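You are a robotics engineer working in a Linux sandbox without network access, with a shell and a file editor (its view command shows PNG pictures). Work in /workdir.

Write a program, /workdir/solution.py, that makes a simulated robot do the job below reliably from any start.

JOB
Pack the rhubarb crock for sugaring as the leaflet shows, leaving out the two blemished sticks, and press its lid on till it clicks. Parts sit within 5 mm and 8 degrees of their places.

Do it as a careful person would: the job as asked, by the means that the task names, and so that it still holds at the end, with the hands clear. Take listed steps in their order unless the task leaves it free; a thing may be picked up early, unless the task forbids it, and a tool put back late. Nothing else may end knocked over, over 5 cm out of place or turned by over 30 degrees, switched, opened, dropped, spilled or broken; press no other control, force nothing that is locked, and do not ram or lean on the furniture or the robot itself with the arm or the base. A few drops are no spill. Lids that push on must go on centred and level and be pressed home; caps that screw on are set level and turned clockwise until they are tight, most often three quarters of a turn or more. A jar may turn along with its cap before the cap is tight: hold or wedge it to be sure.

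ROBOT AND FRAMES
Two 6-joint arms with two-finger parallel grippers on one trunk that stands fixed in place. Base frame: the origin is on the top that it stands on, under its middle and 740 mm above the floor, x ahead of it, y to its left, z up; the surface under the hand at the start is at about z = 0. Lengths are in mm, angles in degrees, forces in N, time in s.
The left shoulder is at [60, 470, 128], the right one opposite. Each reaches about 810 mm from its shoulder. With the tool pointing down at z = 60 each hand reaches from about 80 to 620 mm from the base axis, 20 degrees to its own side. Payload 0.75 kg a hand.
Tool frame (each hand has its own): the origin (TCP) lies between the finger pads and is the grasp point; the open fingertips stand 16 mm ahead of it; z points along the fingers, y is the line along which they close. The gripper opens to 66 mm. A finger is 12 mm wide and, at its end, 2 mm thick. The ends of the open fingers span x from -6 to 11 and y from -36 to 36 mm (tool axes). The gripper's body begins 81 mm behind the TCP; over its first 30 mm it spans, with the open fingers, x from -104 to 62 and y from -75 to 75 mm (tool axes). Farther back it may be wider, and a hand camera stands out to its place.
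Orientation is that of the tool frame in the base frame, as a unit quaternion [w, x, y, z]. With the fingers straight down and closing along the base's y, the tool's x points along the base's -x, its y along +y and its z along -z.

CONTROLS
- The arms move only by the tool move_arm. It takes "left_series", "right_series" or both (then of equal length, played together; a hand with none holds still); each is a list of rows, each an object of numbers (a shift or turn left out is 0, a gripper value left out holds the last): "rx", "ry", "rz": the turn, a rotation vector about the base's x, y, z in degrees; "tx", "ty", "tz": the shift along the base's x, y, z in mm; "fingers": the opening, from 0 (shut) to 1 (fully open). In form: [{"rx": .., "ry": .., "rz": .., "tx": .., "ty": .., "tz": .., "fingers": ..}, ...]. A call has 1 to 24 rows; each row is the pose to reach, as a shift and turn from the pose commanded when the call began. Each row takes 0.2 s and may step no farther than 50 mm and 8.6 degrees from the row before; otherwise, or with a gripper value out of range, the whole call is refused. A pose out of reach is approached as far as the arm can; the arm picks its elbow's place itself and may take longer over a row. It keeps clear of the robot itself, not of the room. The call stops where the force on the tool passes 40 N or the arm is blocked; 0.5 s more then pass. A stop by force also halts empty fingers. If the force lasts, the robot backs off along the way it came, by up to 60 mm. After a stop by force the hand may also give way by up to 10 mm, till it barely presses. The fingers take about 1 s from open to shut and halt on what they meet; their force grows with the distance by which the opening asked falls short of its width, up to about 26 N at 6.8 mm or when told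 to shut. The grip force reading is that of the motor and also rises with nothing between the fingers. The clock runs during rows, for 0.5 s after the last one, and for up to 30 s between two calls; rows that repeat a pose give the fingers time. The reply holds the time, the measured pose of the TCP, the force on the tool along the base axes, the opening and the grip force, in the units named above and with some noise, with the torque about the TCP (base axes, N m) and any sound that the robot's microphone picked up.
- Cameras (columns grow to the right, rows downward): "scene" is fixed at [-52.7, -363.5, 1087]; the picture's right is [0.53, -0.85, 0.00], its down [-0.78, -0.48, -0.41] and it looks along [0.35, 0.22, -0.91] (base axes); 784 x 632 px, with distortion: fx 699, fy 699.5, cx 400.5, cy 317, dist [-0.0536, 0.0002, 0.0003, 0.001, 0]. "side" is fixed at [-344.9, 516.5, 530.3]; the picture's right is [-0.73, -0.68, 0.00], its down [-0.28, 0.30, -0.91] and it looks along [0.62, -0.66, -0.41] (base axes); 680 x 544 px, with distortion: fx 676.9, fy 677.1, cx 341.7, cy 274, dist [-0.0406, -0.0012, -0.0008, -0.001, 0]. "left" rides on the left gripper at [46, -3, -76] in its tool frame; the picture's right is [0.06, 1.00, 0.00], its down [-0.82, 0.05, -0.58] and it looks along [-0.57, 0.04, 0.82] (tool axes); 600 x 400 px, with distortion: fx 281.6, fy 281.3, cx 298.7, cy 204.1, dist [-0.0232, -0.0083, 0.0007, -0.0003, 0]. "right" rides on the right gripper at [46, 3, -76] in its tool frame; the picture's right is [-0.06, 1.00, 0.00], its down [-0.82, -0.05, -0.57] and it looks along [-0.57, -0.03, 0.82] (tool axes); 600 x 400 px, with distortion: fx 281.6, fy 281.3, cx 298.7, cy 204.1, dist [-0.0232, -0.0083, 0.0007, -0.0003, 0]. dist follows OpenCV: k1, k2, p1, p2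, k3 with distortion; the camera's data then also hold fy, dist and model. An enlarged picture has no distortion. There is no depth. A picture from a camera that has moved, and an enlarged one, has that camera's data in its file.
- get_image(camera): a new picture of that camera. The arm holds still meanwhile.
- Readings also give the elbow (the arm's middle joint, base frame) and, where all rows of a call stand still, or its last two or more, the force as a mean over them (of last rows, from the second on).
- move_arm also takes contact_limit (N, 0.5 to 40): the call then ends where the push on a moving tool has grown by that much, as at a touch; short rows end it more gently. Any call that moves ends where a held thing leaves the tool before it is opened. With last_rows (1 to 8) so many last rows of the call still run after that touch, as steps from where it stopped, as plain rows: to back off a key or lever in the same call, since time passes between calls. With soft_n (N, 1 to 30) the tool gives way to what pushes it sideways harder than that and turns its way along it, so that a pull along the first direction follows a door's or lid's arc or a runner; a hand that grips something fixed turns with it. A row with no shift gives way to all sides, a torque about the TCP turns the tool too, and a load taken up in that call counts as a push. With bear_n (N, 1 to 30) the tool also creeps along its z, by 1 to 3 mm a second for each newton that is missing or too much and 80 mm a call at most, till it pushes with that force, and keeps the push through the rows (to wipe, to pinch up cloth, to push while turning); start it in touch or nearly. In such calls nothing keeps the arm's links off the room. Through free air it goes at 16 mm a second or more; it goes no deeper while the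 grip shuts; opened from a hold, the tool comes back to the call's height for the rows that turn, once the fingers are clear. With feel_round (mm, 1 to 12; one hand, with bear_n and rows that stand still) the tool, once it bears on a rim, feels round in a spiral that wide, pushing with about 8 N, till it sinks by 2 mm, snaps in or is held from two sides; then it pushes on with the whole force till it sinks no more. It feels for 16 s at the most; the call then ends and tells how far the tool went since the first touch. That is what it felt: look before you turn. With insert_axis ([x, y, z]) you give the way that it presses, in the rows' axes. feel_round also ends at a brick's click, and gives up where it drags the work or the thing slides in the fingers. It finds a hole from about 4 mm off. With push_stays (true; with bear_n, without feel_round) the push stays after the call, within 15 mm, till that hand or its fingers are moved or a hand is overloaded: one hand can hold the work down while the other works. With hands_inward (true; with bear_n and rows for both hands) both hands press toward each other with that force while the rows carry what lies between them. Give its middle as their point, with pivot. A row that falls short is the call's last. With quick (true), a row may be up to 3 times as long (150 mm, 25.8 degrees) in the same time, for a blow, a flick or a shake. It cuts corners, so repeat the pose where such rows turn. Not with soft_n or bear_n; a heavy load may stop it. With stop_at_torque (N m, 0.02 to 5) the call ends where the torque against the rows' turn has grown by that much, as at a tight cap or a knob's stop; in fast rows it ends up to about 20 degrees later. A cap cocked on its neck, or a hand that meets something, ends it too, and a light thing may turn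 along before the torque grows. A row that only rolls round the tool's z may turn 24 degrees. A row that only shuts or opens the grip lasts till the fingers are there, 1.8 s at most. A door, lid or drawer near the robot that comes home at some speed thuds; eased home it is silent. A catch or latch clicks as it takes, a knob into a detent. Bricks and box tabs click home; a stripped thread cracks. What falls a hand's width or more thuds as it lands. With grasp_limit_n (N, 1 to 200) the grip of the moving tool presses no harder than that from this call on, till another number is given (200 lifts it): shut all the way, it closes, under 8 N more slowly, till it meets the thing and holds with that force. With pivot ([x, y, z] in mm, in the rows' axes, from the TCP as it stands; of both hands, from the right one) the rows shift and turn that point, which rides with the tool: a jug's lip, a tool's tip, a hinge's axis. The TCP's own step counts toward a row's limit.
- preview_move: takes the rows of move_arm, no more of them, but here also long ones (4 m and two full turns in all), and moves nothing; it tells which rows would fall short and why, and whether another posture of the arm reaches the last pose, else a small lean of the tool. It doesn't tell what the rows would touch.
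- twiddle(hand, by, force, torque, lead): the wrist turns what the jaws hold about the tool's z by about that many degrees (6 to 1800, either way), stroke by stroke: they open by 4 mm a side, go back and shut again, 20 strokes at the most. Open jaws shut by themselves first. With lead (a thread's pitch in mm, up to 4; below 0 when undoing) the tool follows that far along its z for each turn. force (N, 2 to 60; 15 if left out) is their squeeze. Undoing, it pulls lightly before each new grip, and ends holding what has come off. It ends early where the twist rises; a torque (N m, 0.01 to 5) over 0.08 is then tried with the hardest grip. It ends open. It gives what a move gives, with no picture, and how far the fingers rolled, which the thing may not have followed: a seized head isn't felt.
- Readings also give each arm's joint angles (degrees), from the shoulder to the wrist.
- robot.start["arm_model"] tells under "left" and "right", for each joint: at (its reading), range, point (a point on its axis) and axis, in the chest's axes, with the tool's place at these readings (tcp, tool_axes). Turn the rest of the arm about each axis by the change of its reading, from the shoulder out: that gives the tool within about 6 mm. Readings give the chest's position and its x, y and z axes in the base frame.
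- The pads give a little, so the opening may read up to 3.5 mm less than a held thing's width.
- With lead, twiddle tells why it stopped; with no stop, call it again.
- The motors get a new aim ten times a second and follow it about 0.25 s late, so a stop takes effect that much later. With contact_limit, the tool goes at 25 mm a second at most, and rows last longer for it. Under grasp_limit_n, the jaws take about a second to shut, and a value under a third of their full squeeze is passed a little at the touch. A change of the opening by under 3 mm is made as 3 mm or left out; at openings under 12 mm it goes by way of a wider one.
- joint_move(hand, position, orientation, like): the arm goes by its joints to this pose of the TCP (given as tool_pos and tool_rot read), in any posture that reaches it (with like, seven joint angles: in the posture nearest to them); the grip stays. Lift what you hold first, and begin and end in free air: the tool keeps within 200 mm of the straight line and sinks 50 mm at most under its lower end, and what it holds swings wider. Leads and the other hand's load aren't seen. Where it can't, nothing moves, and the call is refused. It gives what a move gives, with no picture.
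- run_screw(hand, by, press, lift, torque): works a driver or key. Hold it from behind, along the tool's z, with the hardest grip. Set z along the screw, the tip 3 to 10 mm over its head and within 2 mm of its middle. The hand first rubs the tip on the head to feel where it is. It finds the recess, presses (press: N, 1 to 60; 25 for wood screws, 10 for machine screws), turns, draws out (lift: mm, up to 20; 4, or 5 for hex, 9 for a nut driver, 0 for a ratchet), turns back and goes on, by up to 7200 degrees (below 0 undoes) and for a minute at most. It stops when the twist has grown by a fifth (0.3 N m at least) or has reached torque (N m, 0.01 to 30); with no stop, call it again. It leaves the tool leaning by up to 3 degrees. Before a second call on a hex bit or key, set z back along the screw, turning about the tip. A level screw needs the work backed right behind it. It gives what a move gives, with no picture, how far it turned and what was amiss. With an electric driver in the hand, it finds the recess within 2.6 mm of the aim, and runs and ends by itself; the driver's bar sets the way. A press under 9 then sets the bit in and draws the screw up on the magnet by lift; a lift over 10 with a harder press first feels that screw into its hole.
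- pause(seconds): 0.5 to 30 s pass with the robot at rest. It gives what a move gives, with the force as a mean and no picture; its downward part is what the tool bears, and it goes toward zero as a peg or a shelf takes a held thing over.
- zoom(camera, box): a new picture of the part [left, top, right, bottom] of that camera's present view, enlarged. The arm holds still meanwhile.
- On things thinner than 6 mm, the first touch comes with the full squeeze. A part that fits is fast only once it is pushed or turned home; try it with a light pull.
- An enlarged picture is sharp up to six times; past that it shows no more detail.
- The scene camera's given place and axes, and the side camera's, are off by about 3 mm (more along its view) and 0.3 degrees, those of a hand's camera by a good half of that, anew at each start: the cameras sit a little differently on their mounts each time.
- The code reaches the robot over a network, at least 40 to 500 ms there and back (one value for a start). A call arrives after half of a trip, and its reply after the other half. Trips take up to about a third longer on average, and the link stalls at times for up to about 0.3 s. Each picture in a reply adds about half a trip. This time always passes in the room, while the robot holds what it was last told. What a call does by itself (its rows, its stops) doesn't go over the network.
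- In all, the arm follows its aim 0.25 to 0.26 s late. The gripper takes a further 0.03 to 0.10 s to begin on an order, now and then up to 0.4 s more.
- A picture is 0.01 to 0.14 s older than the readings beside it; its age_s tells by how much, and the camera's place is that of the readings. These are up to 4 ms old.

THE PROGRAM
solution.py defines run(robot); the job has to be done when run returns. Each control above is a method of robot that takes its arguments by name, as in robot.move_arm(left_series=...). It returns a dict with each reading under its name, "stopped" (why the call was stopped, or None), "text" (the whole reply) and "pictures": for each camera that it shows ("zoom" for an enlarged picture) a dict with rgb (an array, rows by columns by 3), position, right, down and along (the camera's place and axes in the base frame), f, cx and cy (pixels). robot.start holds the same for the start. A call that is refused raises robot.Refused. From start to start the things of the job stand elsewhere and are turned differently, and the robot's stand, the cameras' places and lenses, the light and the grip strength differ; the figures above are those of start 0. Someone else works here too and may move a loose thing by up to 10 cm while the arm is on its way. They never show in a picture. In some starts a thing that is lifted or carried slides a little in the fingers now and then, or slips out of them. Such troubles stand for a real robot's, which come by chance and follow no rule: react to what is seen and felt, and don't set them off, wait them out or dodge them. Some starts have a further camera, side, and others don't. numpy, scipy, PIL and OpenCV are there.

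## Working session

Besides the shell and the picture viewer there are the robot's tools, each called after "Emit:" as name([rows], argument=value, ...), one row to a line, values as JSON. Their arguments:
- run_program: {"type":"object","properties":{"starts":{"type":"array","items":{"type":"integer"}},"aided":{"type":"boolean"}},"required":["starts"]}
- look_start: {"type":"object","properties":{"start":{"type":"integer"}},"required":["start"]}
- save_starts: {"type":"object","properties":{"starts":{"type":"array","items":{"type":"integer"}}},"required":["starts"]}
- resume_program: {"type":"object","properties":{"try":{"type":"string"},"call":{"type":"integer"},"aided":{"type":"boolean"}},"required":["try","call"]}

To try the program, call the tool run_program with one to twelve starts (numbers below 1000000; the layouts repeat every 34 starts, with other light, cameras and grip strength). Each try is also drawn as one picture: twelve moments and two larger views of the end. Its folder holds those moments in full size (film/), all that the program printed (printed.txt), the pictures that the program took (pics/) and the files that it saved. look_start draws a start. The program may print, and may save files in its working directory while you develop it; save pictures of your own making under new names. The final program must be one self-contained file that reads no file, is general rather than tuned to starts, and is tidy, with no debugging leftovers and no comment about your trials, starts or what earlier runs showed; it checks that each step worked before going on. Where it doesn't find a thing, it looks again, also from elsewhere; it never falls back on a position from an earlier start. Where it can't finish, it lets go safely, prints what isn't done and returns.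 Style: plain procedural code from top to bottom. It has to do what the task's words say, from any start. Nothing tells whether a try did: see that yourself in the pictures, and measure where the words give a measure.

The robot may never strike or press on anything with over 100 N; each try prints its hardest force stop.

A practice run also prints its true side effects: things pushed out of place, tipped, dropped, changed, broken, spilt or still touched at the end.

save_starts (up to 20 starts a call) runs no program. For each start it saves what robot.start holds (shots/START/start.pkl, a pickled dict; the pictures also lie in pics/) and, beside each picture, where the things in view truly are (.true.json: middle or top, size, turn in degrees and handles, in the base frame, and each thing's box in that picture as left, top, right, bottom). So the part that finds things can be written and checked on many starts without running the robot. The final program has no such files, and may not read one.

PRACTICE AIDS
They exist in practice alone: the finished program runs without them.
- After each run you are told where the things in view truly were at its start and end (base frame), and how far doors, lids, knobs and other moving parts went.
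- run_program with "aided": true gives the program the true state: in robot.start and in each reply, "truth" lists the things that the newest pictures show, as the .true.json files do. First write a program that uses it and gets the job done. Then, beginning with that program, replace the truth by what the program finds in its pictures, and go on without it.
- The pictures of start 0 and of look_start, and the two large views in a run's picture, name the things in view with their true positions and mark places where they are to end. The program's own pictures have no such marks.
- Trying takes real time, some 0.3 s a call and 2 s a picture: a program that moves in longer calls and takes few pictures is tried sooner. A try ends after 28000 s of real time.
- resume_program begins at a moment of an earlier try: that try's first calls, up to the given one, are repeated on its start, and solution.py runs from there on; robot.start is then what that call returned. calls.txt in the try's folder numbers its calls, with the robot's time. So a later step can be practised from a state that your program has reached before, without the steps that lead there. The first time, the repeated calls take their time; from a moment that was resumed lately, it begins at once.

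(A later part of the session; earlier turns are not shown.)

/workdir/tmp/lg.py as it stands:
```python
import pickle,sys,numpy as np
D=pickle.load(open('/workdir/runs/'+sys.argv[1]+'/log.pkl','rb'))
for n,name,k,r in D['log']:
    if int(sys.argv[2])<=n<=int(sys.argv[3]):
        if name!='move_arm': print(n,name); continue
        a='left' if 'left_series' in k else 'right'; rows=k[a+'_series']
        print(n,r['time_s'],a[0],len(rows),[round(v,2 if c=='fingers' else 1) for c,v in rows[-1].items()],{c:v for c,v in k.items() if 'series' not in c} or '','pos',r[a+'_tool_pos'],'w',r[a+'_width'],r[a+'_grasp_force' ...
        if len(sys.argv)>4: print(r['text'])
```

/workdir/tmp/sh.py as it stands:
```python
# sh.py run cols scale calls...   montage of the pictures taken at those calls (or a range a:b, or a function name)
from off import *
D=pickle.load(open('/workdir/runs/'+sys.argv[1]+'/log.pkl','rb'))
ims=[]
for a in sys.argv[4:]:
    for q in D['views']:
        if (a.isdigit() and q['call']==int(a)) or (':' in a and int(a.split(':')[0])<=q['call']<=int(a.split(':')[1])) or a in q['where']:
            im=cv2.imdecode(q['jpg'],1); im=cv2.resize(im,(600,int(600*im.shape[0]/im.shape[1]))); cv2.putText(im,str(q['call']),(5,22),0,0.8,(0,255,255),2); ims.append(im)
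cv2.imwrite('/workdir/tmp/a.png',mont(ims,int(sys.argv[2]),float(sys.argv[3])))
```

```bash
cd /workdir; cat runs/010_start2/dev.txt | cut -c1-200 | tail -n +11 | head -120
```

```text
cal right board [ 1.66 -1.73 -1.22 -0.14 -0.11 -0.01] 0.78
cal right board [ 0.21 -0.58 -0.33  0.   -0.17  0.06] 0.84
[ 0.14 -0.04  0.06 -0.26  2.01 -1.61 -0.01 -0.02 -0.14  5.89 -1.05 -1.42  0.01  0.14 -0.12  0.53 -0.8   0.14  1.66 -0.52  0.09  0.38 -0.02  0.04 -0.  ]
34 TRUE top crock [0. 0. 0.] 
36 refit grid 0.99 [ 0.11  0.29 -0.06  0.    0.   -0.19] 0.0
39 refit grid 0.98 [-0.07 -0.15  0.11  0.    0.   -0.02] 0.0
45 grip None [-0.21 -0.03 -0.1   0.2  -0.26  0.04]
48 load grid 0.94 [-0.49  0.21  0.03 -0.35 -0.04  0.09] 0.0 8.8
68 grid at [-0.14  0.41 -1.17 -0.15 -0.02  0.19]
72 TRUE top crock [0. 0. 0.] gr(1 -0 40 y-1 t0)
cal right grid [-0.03 -0.17  1.35 -0.07  0.1   0.56] 0.96
cal right grid [-0.21 -0.18  0.52  0.19  0.11  0.49] 0.75
[ 0.09  0.72 -0.17 -0.34  2.1  -1.67 -0.06 -0.07 -0.12  4.81 -1.95 -2.42  0.17  0.22 -0.3   0.86 -0.61 -0.13  0.85 -0.39 -0.08  0.2  -0.11 -0.08 -0.  ]
78 refit stick 0.95 [ 0.74 -0.06 -0.18  0.01  0.33 -0.23] 0.79
82 refit stick 0.94 [-0.12 -0.11 -0.05 -0.01 -0.31  0.01] 0.78
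87 grip None [ 0.1  -0.23 -0.57 -0.44  0.27 -0.1 ]
90 load stick 0.93 [ 0.91 -0.01 -2.96 -0.01 -3.52 -0.29] 1.59 18.9
90 held [32.26 -0.01  1.73 -0.29  3.24] 1.59
101 release True [ 0.35  0.04  0.45  0.21 -0.04  0.02] 18.9
102 TRUE before release crock [0. 0. 0.] gr(1 -0 40 y-1 t0) st(-2 -20 31 y0 t1)
105 TRUE released crock [0. 0. 0.] gr(1 -0 40 y-1 t0) st(-2 -20 20 y0 t0)
107 refit stick 0.96 [ 0.65 -0.55 -1.19  0.11 -0.39  0.41] 0.05
109 refit stick 0.95 [ 0.01  0.04 -0.21  0.05 -0.18  0.03] 0.63
112 grip None [ 0.04  0.29  1.01  0.33 -0.49  0.07]
115 load stick 0.8 [ 0.66 -0.11 -2.68  0.   -3.67  0.05] 7.91 18.9
115 held [32.47 -0.11  4.05  0.05  4.35] 7.91
123 refit stick 0.96 [ 0.09  0.05 -0.34  0.11 -0.2  -0.18] 0.47
127 refit stick 0.94 [-0.03 -0.02 -0.53  0.13 -0.23  0.01] 0.66
132 grip None [-0.14  0.7   0.3   0.08 -0.18  0.02]
135 load stick 0.73 [-0.2   1.35 -0.96  0.   -1.02  0.2 ] -84.62 18.9
135 held [31.96  1.35  4.84  0.2   1.21] -84.62
149 release True [-0.2  -0.5   0.02  0.15 -0.11 -0.08] 18.9
150 TRUE before release crock [0. 0. 0.] gr(1 -0 40 y-1 t0) st(-2 -20 20 y0 t0) st(-0 22 33 y0 t0)
153 TRUE released crock [0. 0. 0.] gr(1 -0 40 y-1 t0) st(-2 -20 20 y0 t0) st(-0 22 20 y1 t0)
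168 pushed [-0.09  0.11  0.17  0.04  0.23 -0.38]
169 TRUE pushed crock [0. 0. 0.] gr(1 -0 40 y-1 t0) st(-2 -20 20 y0 t0) st(-0 39 20 y0 t0)
174 pushed [-0.29  0.1  -0.36  0.01 -0.3  -0.08]
175 TRUE pushed crock [0. 0. 0.] gr(1 -0 40 y-1 t0) st(-1 -42 20 y0 t0) st(-0 39 20 y0 t0)
179 TRUE top crock [0. 0. 0.] gr(1 -0 40 y-1 t0) st(-1 -42 20 y0 t0) st(-0 39 20 y0 t0)
181 refit stick 0.95 [-1.42  0.21  1.2  -0.1  -0.53  0.19] -0.42
184 refit stick 0.95 [ 0.11  0.05 -0.21 -0.04 -0.24  0.03] -0.87
190 grip None [-1.04 -0.73 -2.18 -0.12 -0.03  0.31]
193 load stick 0.8 [ 0.66  0.32 -2.27 -0.   -3.64 -0.04] -0.47 18.9
193 held [ 31.42   0.32   1.2  179.96   3.72] -0.47
204 release True [-0.08 -0.24  0.63  0.1  -0.05  0.14] 18.9
205 TRUE before release crock [0. 0. 0.] gr(1 -0 40 y-1 t0) st(-1 -42 20 y0 t0) st(0 -17 33 y0 t0) st(-0 39 20 y0 t0)
208 TRUE released crock [0. 0. 0.] gr(1 -0 40 y-1 t0) st(-1 -42 20 y-1 t0) st(-1 -17 20 y0 t0) st(-0 39 20 y0 t0)
211 refit stick 0.95 [ 1.02 -0.64  0.4   0.06 -0.51  0.24] 0.32
215 refit stick 0.94 [-0.26 -0.09  0.22  0.01 -0.09  0.03] 0.48
220 grip None [ 0.13  0.71 -0.    0.5   0.32  0.01]
223 load stick 0.94 [ 0.7   1.23 -1.61 -0.01 -2.84 -0.22] -2.44 18.5
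223 held [16.19  1.23  3.97 -0.22  2.54] -2.44
232 refit stick 0.96 [-1.94 -0.69 -0.16  0.39  0.23  0.13] 0.87
236 refit stick 0.96 [-0.08 -0.13  0.09  0.15  0.09  0.01] 0.63
243 grip None [-0.74 -1.63 -0.68 -0.68  0.3  -0.03]
246 load stick 0.93 [ 1.51 -0.44 -2.66  0.03 -3.36  0.76] -0.31 18.9
246 held [  31.81   -0.44    2.05 -179.24    2.92] -0.31
262 release True [ 0.32  0.39 -0.69  0.26  0.01 -0.3 ] 18.9
263 TRUE before release crock [0. 0. 0.] gr(1 -0 40 y-1 t0) st(-1 -42 20 y-1 t0) st(-1 -17 20 y0 t0) st(-1 19 35 y1 t1) st(-0 39 20 y0 t0)
266 TRUE released crock [0. 0. 0.] gr(1 -0 40 y-1 t0) st(-1 -42 20 y-1 t0) st(-1 -17 20 y0 t0) st(-1 18 20 y-1 t0) st(-0 39 20 y0 t0)
268 TRUE top crock [0. 0. 0.] gr(1 -0 40 y-1 t0) st(-1 -42 20 y-1 t0) st(-1 -17 20 y0 t0) st(-1 18 20 y-1 t0) st(-0 39 20 y0 t0)
271 refit stick 0.96 [ 0.86 -0.21  1.14 -0.01  0.04  0.35] 0.82
275 refit stick 0.94 [ 0.07 -0.11 -0.3   0.06 -0.3   0.02] 0.37
279 grip None [-0.14 -0.82  1.   -0.14  0.13 -0.11]
282 load stick 0.88 [ 0.2   1.25 -2.09 -0.02 -2.88 -0.65] -0.51 18.9
282 held [15.38  1.25  4.53 -0.65  2.64] -0.51
294 refit stick 0.93 [-3.16 -0.05  0.41 -0.21 -0.12 -0.19] 0.63
298 refit stick 0.94 [-0.15  0.02 -0.36  0.42  0.24 -0.01] 0.73
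304 grip None [-0.15  0.08 -0.96 -0.31 -0.03  0.16]
307 load stick 0.94 [ 1.37 -0.35 -3.25  0.03 -3.95  0.64] -0.63 18.9
307 held [  33.01   -0.35   -0.18 -179.36    3.57] -0.63
321 release False [-0.28 -0.88 -0.71  0.41  0.01  0.11] 18.9
322 TRUE before release crock [0. 0. 0.] gr(1 -0 40 y-1 t0) st(-1 -42 20 y-1 t0) st(-1 -17 20 y0 t0) st(22 0 41 y0 t1) st(-1 18 20 y-1 t0) st(-0 39 20 y0 t0)
325 TRUE released crock [0. 0. 0.] gr(1 -0 40 y-1 t0) st(-1 -42 20 y-1 t0) st(-1 -17 20 y0 t0) st(21 -1 38 y0 t0) st(-1 18 20 y-1 t0) st(-0 39 20 y0 t0)
328 refit stick 0.94 [2.41 0.37 2.81 1.15 1.68 0.34] -5.95
330 refit stick 0.95 [ 0.15  0.05 -0.28 -0.14 -0.19  0.01] -6.84
334 grip None [ 0.71 -0.26  0.72 -0.12  0.18  0.26]
337 load stick 0.92 [ 2.    0.91 -6.16 -0.04 -6.81 -0.72] -7.53 19.2
337 held [34.94  0.91 -0.23 -0.72  6.68] -7.53
348 refit stick 0.93 [-3.67  0.53  0.29 -0.02 -0.01 -0.58] 0.34
352 refit stick 0.93 [-0.06 -0.18 -0.29  0.45  0.25  0.02] 0.31
357 grip None [-0.38 -0.58 -1.26 -0.08 -0.33  0.2 ]
360 load stick 0.92 [ 0.97 -0.59 -2.96  0.01 -3.81  0.36] 0.36 18.9
360 held [  32.03   -0.59    0.66 -179.64    3.59] 0.36
370 release True [-0.22  0.62  0.09 -0.05 -0.04 -0.23] 18.9
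371 TRUE before release crock [0. 0. 0.] gr(1 -0 40 y-1 t0) st(-1 -42 20 y-1 t0) st(-1 -17 20 y0 t0) st(-20 -2 41 y0 t1) st(21 -1 38 y0 t0) st(-1 18 20 y-1 t0) st(-0 39 20 y0 t0)
374 TRUE released crock [0. 0. 0.] gr(1 -0 40 y-1 t0) st(-1 -42 20 y-1 t0) st(-1 -17 20 y0 t0) st(-20 -2 38 y0 t0) st(21 -1 38 y0 t0) st(-1 18 20 y-1 t0) st(-0 39 20 y0 t0)
388 pushed [-0.46  0.27  0.08 -0.06  0.45  0.06]
389 TRUE pushed crock [0. 0. 0.] gr(1 -0 40 y-1 t0) st(-1 -42 20 y-1 t0) st(-1 -17 20 y0 t0) st(-20 -1 38 y0 t0) st(39 0 38 y0 t0) st(-1 18 20 y-1 t0) st(-0 39 20 y0 t0)
391 pushed [ 0.08  0.41 -0.45  0.46 -0.19 -0.19]
392 TRUE pushed crock [0. 0. 0.] gr(1 -0 40 y-1 t0) st(-1 -42 20 y-1 t0) st(-1 -17 20 y0 t0) st(-41 -1 38 y0 t0) st(39 0 38 y0 t0) st(-1 18 20 y-1 t0) st(-0 39 20 y0 t0)
396 TRUE top crock [0. 0. 0.] gr(1 -0 40 y-1 t0) st(-1 -42 20 y-1 t0) st(-1 -17 20 y0 t0) st(-41 -1 38 y0 t0) st(39 0 38 y0 t0) st(-1 18 20 y-1 t0) st(-0 39 20 y0 t0)
399 refit stick 0.86 [ 2.42  1.88  5.59 -1.23 -3.8   0.15] 4.0
403 refit stick 0.86 [-0.12 -0.08 -0.25 -0.09 -0.26  0.05] 4.6
408 grip None [-0.02 -0.29  0.14 -0.42 -0.43  0.12]
411 load stick 0.94 [-0.19  1.69 -2.87 -0.01 -3.75 -0.44] 9.33 18.9
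411 held [ 15.52   1.69   2.78 179.56   4.16] 9.33
424 refit stick 0.94 [-2.54  4.25 -0.13 -0.    0.07  0.03] 0.26
428 refit stick 0.93 [ 0.06  0.09 -0.4   0.   -0.35 -0.  ] 0.74
431 grip None [-0.49  0.54 -0.47 -0.22  0.19 -0.03]
434 load stick 0.92 [ 0.17  0.49 -2.79  0.01 -3.32  0.2 ] 1.72 18.9
434 held [31.51  0.49  2.39  0.2   3.02] 1.72
447 release False [ 0.6   1.66  2.58  0.09 -0.03 -0.37] 18.9
448 TRUE before release crock [0. 0. 0.] gr(1 -0 40 y-1 t0) st(17 -3 51 y0 t1) st(-1 -42 20 y-1 t0) st(-1 -17 20 y0 t0) st(-41 -1 38 y0 t0) st(39 0 38 y0 t0) st(-1 18 20 y-1 t0) st(-0 39 20 y0 t0)
451 TRUE released crock [0. 0. 0.] gr(1 -0 40 y-1 t0) st(17 -3 38 y2 t0) st(-1 -42 20 y-1 t0) st(-1 -17 20 y0 t0) st(-41 -1 38 y0 t0) st(39 0 38 y0 t0) st(-1 18 20 y-1 t0) st(-0 39 20 y0 t0)
454 refit stick 0.95 [ 3.01 -1.51  1.37 -0.14 -0.   -0.22] 0.18
458 refit stick 0.9 [ 0.1  -0.1  -0.34 -0.32 -0.01  0.02] 0.32
462 grip None [-0.6   0.28  0.2   0.17  0.43 -0.01]
465 load stick 0.96 [-0.13  0.35 -1.45 -0.   -2.94  0.02] -1.01 18.9
465 held [15.54  0.35  4.58  0.02  2.72] -1.01
476 refit stick 0.9 [-1.86  0.35  0.04  0.27  0.16  0.17] 0.84
480 refit stick 0.91 [ 0.05 -0.04 -0.24  0.18  0.1  -0.  ] 0.84
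486 grip None [-0.61 -1.23 -0.43  0.3  -0.4   0.26]
489 load stick 0.95 [ 0.19 -0.69 -2.16  0.   -3.63  0.15] 0.3 18.9
489 held [  31.24   -0.69    2.24 -179.85    3.72] 0.3
498 release True [ 0.13  0.18 -1.28 -0.05 -0.03 -0.06] 18.9
499 TRUE before release crock [0. 0. 0.] gr(1 -0 40 y-1 t0) st(17 -3 38 y2 t0) st(-1 -42 20 y-1 t0) st(-1 -17 20 y0 t0) st(-17 -0 54 y0 t1) st(-41 -1 38 y0 t0) st(39 0 38 y0 t0) st(-1 18 20 y-1 t0) st
502 TRUE released crock [0. 0. 0.] gr(1 -0 40 y-1 t0) st(17 -3 38 y2 t0) st(-1 -42 20 y-1 t0) st(-1 -17 20 y0 t0) st(-18 -1 38 y-1 t0) st(-41 -1 38 y0 t0) st(39 0 38 y0 t0) st(-1 18 20 y-1 t0) st(-0 3
504 TRUE top crock [0. 0. 0.] gr(1 -0 40 y-1 t0) st(17 -3 38 y2 t0) st(-1 -42 20 y-1 t0) st(-1 -17 20 y0 t0) st(-18 -1 38 y-1 t0) st(-41 -1 38 y0 t0) st(39 0 38 y0 t0) st(-1 18 20 y-1 t0) st(-0 39 20 
506 refit weight 0.99 [ 0.57 -0.54 -1.11  0.    0.    0.04] 0.0
```

```bash
cd /workdir && cat runs/010_start2/dev.txt | tail -n +131 | sed 's/ st([^)]*)//g' | cut -c1-200; cd tmp; python3 - <<'EOF'
import pickle,collections
D=pickle.load(open('/workdir/runs/010_start2/log.pkl','rb'))
d=collections.defaultdict(list)
for w,t,n,ok in D['settles']: d[w,t].append(str(n)+('' if ok else '!'))
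for k in d: print(k,' '.join(d[k]))
print(len(D['views']), sum(len(k.get('right_series',k.get('left_series',[]))) for n,nm,k,r in D['log']))
EOF
python3 lg.py 010_start2 566 575; python3 sh.py 010_start2 4 0.75 top_view
```

```text
509 refit weight 0.95 [-0.22 -0.11  0.09  0.    0.    0.04] 0.0
511 grip None [ 0.09  0.01  1.51 -0.2  -0.21 -0.02]
514 load weight 1.0 [ 0.6  -0.23  0.31  0.43 -0.17  0.12] 0.0 26.9
523 TRUE weight above crock [0. 0. 0.] gr(1 -0 40 y-1 t0) we(-1 -1 90 y0 t0)
524 weight at [-0.17  0.1  -1.73 -0.58  0.18 -0.02]
528 TRUE top crock [0. 0. 0.] gr(-0 0 40 y-1 t0) we(-0 0 58 y0 t0)
530 refit lid 0.69 [ 0.3  -1.94 -4.75  0.    0.   -0.14] 0.0
533 refit lid 0.0 [0.   0.   4.75 0.   0.   0.  ] 0.0
534 lost lid
543 refit lid 0.58 [ 0.26 -2.34 -3.66  0.    0.   -0.26] 0.0
546 refit lid 0.54 [-0.25  0.13  0.23  0.    0.    0.04] 0.0
548 grip None [-0.47  0.67 -0.66  0.2  -0.15  0.11]
551 load lid 0.66 [-0.57  0.88  1.62  0.28 -0.25  0.4 ] 0.0 28.0
562 TRUE lid above crock [0. 0. 0.] gr(-0 0 40 y-1 t0) we(-0 0 58 y0 t0) li(-0 -1 90 y0 t1)
563 lid 52 None [ 0.71  0.17 -1.62  0.16 -0.07 -0.26] [0.6, 1.2, 3.4] []
564 TRUE lid crock [0. 0. 0.] gr(-0 0 40 y-1 t0) we(-0 0 58 y0 t0) li(-0 0 81 y0 t0)
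565 lid 46 None [ 0.63  0.07  2.2   0.16 -0.07 -0.26] [1.2, 1.6, 13.4] []
566 TRUE lid crock [0. 0. 0.] gr(-0 0 40 y-1 t0) we(-0 0 58 y0 t0) li(-0 0 77 y0 t0)
567 lid 40 None [ 0.71  0.15  2.4  -0.52  0.48 -0.11] [-3.2, -5.3, 23.3] []
568 TRUE lid crock [0. 0. 0.] gr(-0 0 40 y-1 t0) we(-0 0 58 y0 t0) li(-0 0 77 y0 t0)
569 lid 34 None [-0.16 -1.18  4.8  -1.2   0.77 -0.12] [-8.7, -13.9, 33.5] []
570 TRUE lid crock [ 0.  1. -1.] gr(1 -1 40 y0 t0) we(-0 -1 58 y1 t0) li(0 0 77 y1 t0)
571 lid 28 stopped in row 3 (right hand): the force on the tool passed its limit at 40 N (the readings are from after the stop); the commanded pose is now the measured one [-0.55 -2.09  5.92 -1.36  0.
572 TRUE lid crock [ 0.  1. -1.] gr(1 -1 40 y0 t0) we(0 0 58 y1 t0) li(0 0 77 y1 t0)
(1.5, 2) 1 1 2! 0 0 0 2! 1 1 0 2! 2! 2! 1 2! 0 2! 1 0 0 2 0 2! 0 2! 0 2! 1 2 0 1 0 1 1 0
(1.0, 4) 3 3 1 2 4! 1 4! 2 3 2 3 3 1 1 4! 0 0
(0.7, 8) 8!
(0.5, 8) 8! 6 8!
(1.0, 8) 3 5 8! 5 5 5 1 6 2 1
(0.7, 3) 3! 1 1 3! 1 3 3! 3
(0.7, 4) 1 4 1 4 1 4 4! 2 2 1 4! 1
(1.0, 3) 2 3! 1 3! 3! 3! 3! 3!
115 1944
566 zoom
567 931.8 r 3 [0.7, 0.1, -7.7, 0.2, -0.1, -0.3]  pos [276.4, -143.1, 113.2] w 28.0 29.1 F [-3.2, -5.3, 23.3]  
568 zoom
569 934.5 r 5 [0.8, 0.2, -13.6, -0.5, 0.5, -0.1]  pos [277.3, -141.8, 110.9] w 28.3 29.0 F [-8.7, -13.9, 33.5]  
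570 zoom
571 936.7 r 6 [-0.0, -1.1, -17.3, -1.2, 0.8, -0.1]  pos [277.7, -140.9, 109.8] w 28.3 28.8 F [0.7, 1.9, -0.2] stopped in row 3 (right hand): the force on the tool passed its limit at 40 N (the readings are from after the stop); the commanded pose is now the measured one 
572 zoom
573 938.9 r 1 [-0.0, 0.0, 0.0, 0.0, -0.0, 0.0, 0.76]  pos [277.6, -140.9, 109.8] w 50.4 0.1 F [2.0, 0.9, -0.3]  
574 941.1 r 6 [-1.1, -0.5, 85.3, 0.6, -0.4, 0.1]  pos [277.6, -141.1, 186.1] w 50.4 0.0 F [1.3, 1.3, -4.9]  
575 945.7 r 18 [24.2, -416.2, 119.1, 0.5, 0.7, -77.9]  pos [304.3, -554.8, 312.9] w 50.4 0.1 F [2.4, -1.1, -2.7]  
```

View /workdir/runs/010_start2/film.png

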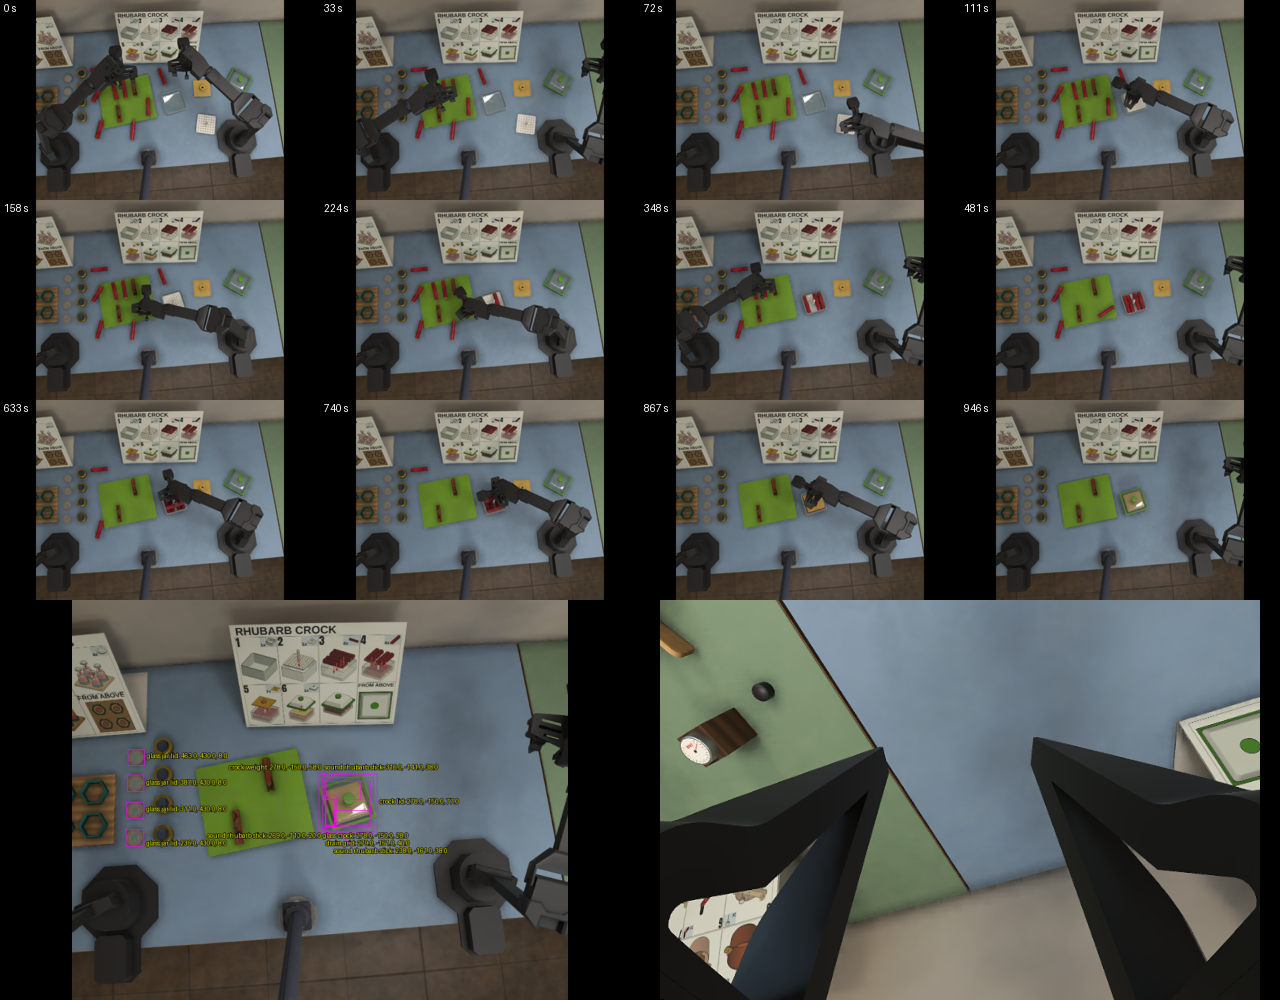

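View /workdir/tmp/a.png

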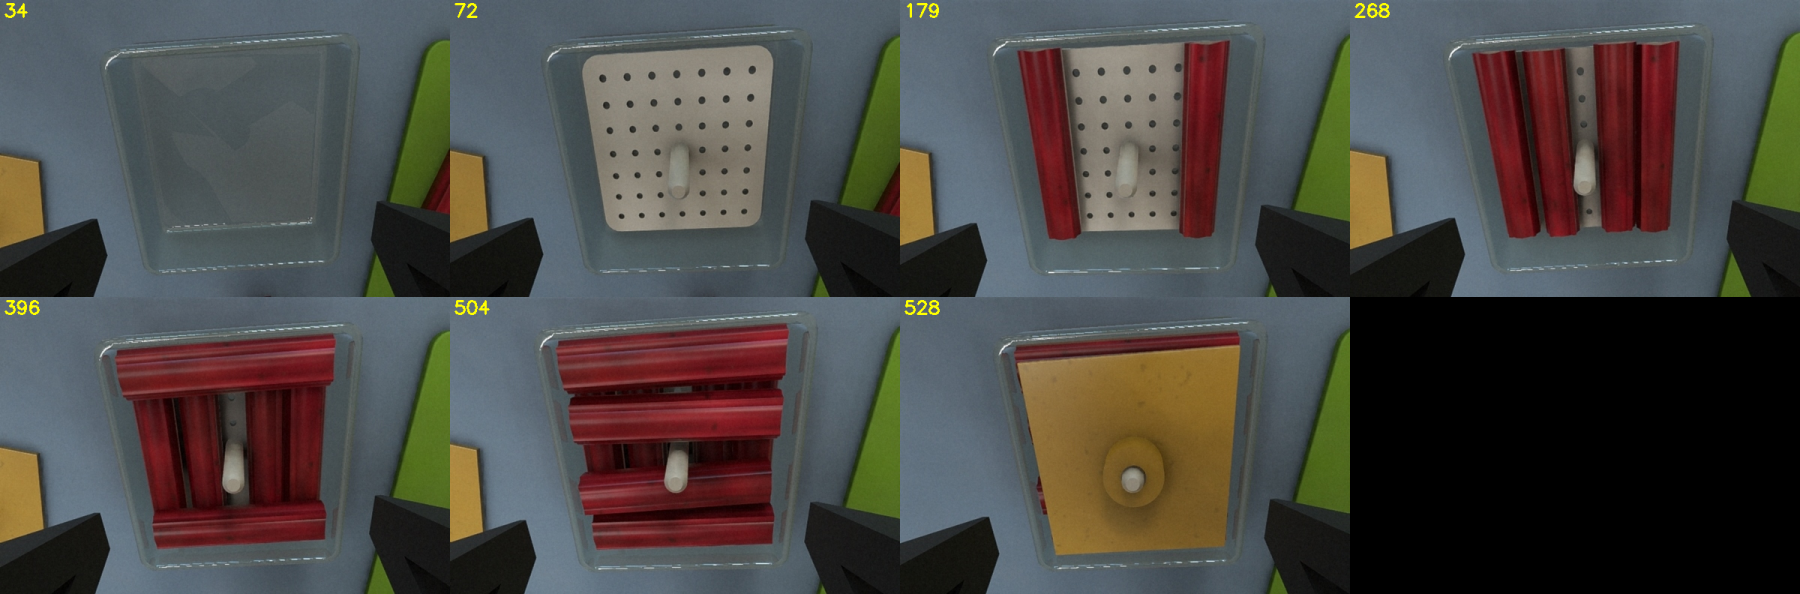

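```bash
cd /workdir/tmp; python3 - <<'EOF'
import pickle,collections
D=pickle.load(open('/workdir/runs/010_start2/log.pkl','rb'))
keys=collections.Counter(k for n,nm,k_,r in D['log'] for k in r); print([k for k,c in keys.items() if c<400])
for n,nm,k,r in D['log']:
    for l in r['text'].split('\n'):
        if 'heard' in l: print(n,nm,l)
EOF
python3 lg.py 010_start2 552 566;  python3 sh.py 010_start2 4 0.75 530 533 543 546 551 562 564 566 568 570 572 514
```

```text
["left joints allow a turn about the tool's z of", "right joints allow a turn about the tool's z of", 'taken', '2.35 times; it has an f, cx and cy of its own', '2.02 times; it has an f, cx and cy of its own', '2.14 times; it has an f, cx and cy of its own', '1.45 times; it has an f, cx and cy of its own', '1.35 times; it has an f, cx and cy of its own', '1.52 times; it has an f, cx and cy of its own', '1.09 times; it has an f, cx and cy of its own', '1.80 times; it has an f, cx and cy of its own', '1.90 times; it has an f, cx and cy of its own', '1.83 times; it has an f, cx and cy of its own', '1.67 times; it has an f, cx and cy of its own', '1.46 times; it has an f, cx and cy of its own', '1.21 times; it has an f, cx and cy of its own', '1.89 times; it has an f, cx and cy of its own', '1.57 times; it has an f, cx and cy of its own', '1.69 times; it has an f, cx and cy of its own', '1.47 times; it has an f, cx and cy of its own', '1.88 times; it has an f, cx and cy of its own', '1.74 times; it has an f, cx and cy of its own', '1.42 times; it has an f, cx and cy of its own', '1.30 times; it has an f, cx and cy of its own', '1.65 times; it has an f, cx and cy of its own', '5.57 times; it has an f, cx and cy of its own', '1.36 times; it has an f, cx and cy of its own', '1.28 times; it has an f, cx and cy of its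 own', '1.44 times; it has an f, cx and cy of its own', '1.53 times; it has an f, cx and cy of its own', '1.56 times; it has an f, cx and cy of its own', 'left_mean force', 'right_mean force', '1.93 times; it has an f, cx and cy of its own', '1.41 times; it has an f, cx and cy of its own', '1.60 times; it has an f, cx and cy of its own', '1.34 times; it has an f, cx and cy of its own', '1.33 times; it has an f, cx and cy of its own', '1.14 times; it has an f, cx and cy of its own', '1.29 times; it has an f, cx and cy of its own', '1.64 times; it has an f, cx and cy of its own', '1.13 times; it has an f, cx and cy of its own', '1.38 times; it has an f, cx and cy of its own', '1.49 times; it has an f, cx and cy of its own', '1.32 times; it has an f, cx and cy of its own', '1.61 times; it has an f, cx and cy of its own', '1.51 times; it has an f, cx and cy of its own', '1.31 times; it has an f, cx and cy of its own', '1.63 times; it has an f, cx and cy of its own', '1.86 times; it has an f, cx and cy of its own', '1.40 times; it has an f, cx and cy of its own', '1.50 times; it has an f, cx and cy of its own', '1.58 times; it has an f, cx and cy of its own', '1.62 times; it has an f, cx and cy of its own', '1.43 times; it has an f, cx and cy of its own', '1.16 times; it has an f, cx and cy of its own', '1.39 times; it has an f, cx and cy of its own', '1.23 times; it has an f, cx and cy of its own', 'heard', 'stops so far', 'stopped in row 3 (right hand)']
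565 move_arm heard: snap
552 913.9 r 17 [-80.6, 439.4, 12.8, -0.2, 1.8, 46.8]  pos [279.0, -144.0, 167.9] w 28.0 29.0 F [-3.7, -7.8, -3.2]  
553 915.8 r 5 [-3.1, -0.6, -45.7, 0.3, 1.0, 0.1]  pos [277.1, -143.0, 126.1] w 28.0 29.0 F [0.7, -0.5, 3.2]  
554 917.0 r 1 [1.1, 1.6, 4.0, 0.2, -0.1, -0.0]  pos [276.7, -143.8, 126.0] w 28.0 28.9 F [-4.7, -6.6, -3.1]  
555 918.1 r 1 [0.4, 1.1, 7.4, 1.2, -0.7, -0.0]  pos [277.4, -141.6, 126.4] w 28.0 29.0 F [5.7, 7.7, -1.3]  
556 919.3 r 1 [-1.4, -3.8, -1.6, -0.4, 0.2, -0.1]  pos [277.2, -143.6, 125.7] w 28.0 29.1 F [6.2, 9.2, -1.3]  
557 920.5 r 1 [0.6, 3.0, 4.1, 0.4, -0.2, 0.2]  pos [277.3, -143.7, 127.1] w 28.0 29.0 F [0.0, 0.5, -5.2]  
558 921.6 r 1 [0.1, 1.3, 0.0, 0.3, -0.2, 0.1]  pos [277.4, -142.4, 128.3] w 28.0 29.7 F [0.5, -0.4, -4.0]  
559 922.8 r 1 [-1.8, -2.8, -3.3, -0.5, 0.4, 0.0]  pos [277.4, -141.7, 128.2] w 28.0 28.6 F [5.4, 6.8, -0.7]  
560 923.9 r 1 [-0.3, -1.1, -1.1, -0.2, 0.0, 0.0]  pos [276.9, -142.3, 128.0] w 28.0 28.8 F [3.6, 4.6, -2.2]  
561 925.1 r 1 [0.1, -0.6, -0.4, -0.1, -0.1, 0.0]  pos [276.4, -143.7, 126.8] w 28.0 29.0 F [5.3, 7.1, 0.1]  
562 zoom
563 927.5 r 4 [0.5, 0.4, -18.2, -0.7, 0.6, 0.1]  pos [276.4, -143.1, 117.1] w 28.0 29.1 F [0.6, 1.2, 3.4]  
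564 zoom
565 929.6 r 2 [0.6, 0.0, -6.0, 0.1, -0.0, -0.3]  pos [276.5, -143.0, 113.3] w 28.0 29.2 F [1.2, 1.6, 13.4]  
566 zoom
```

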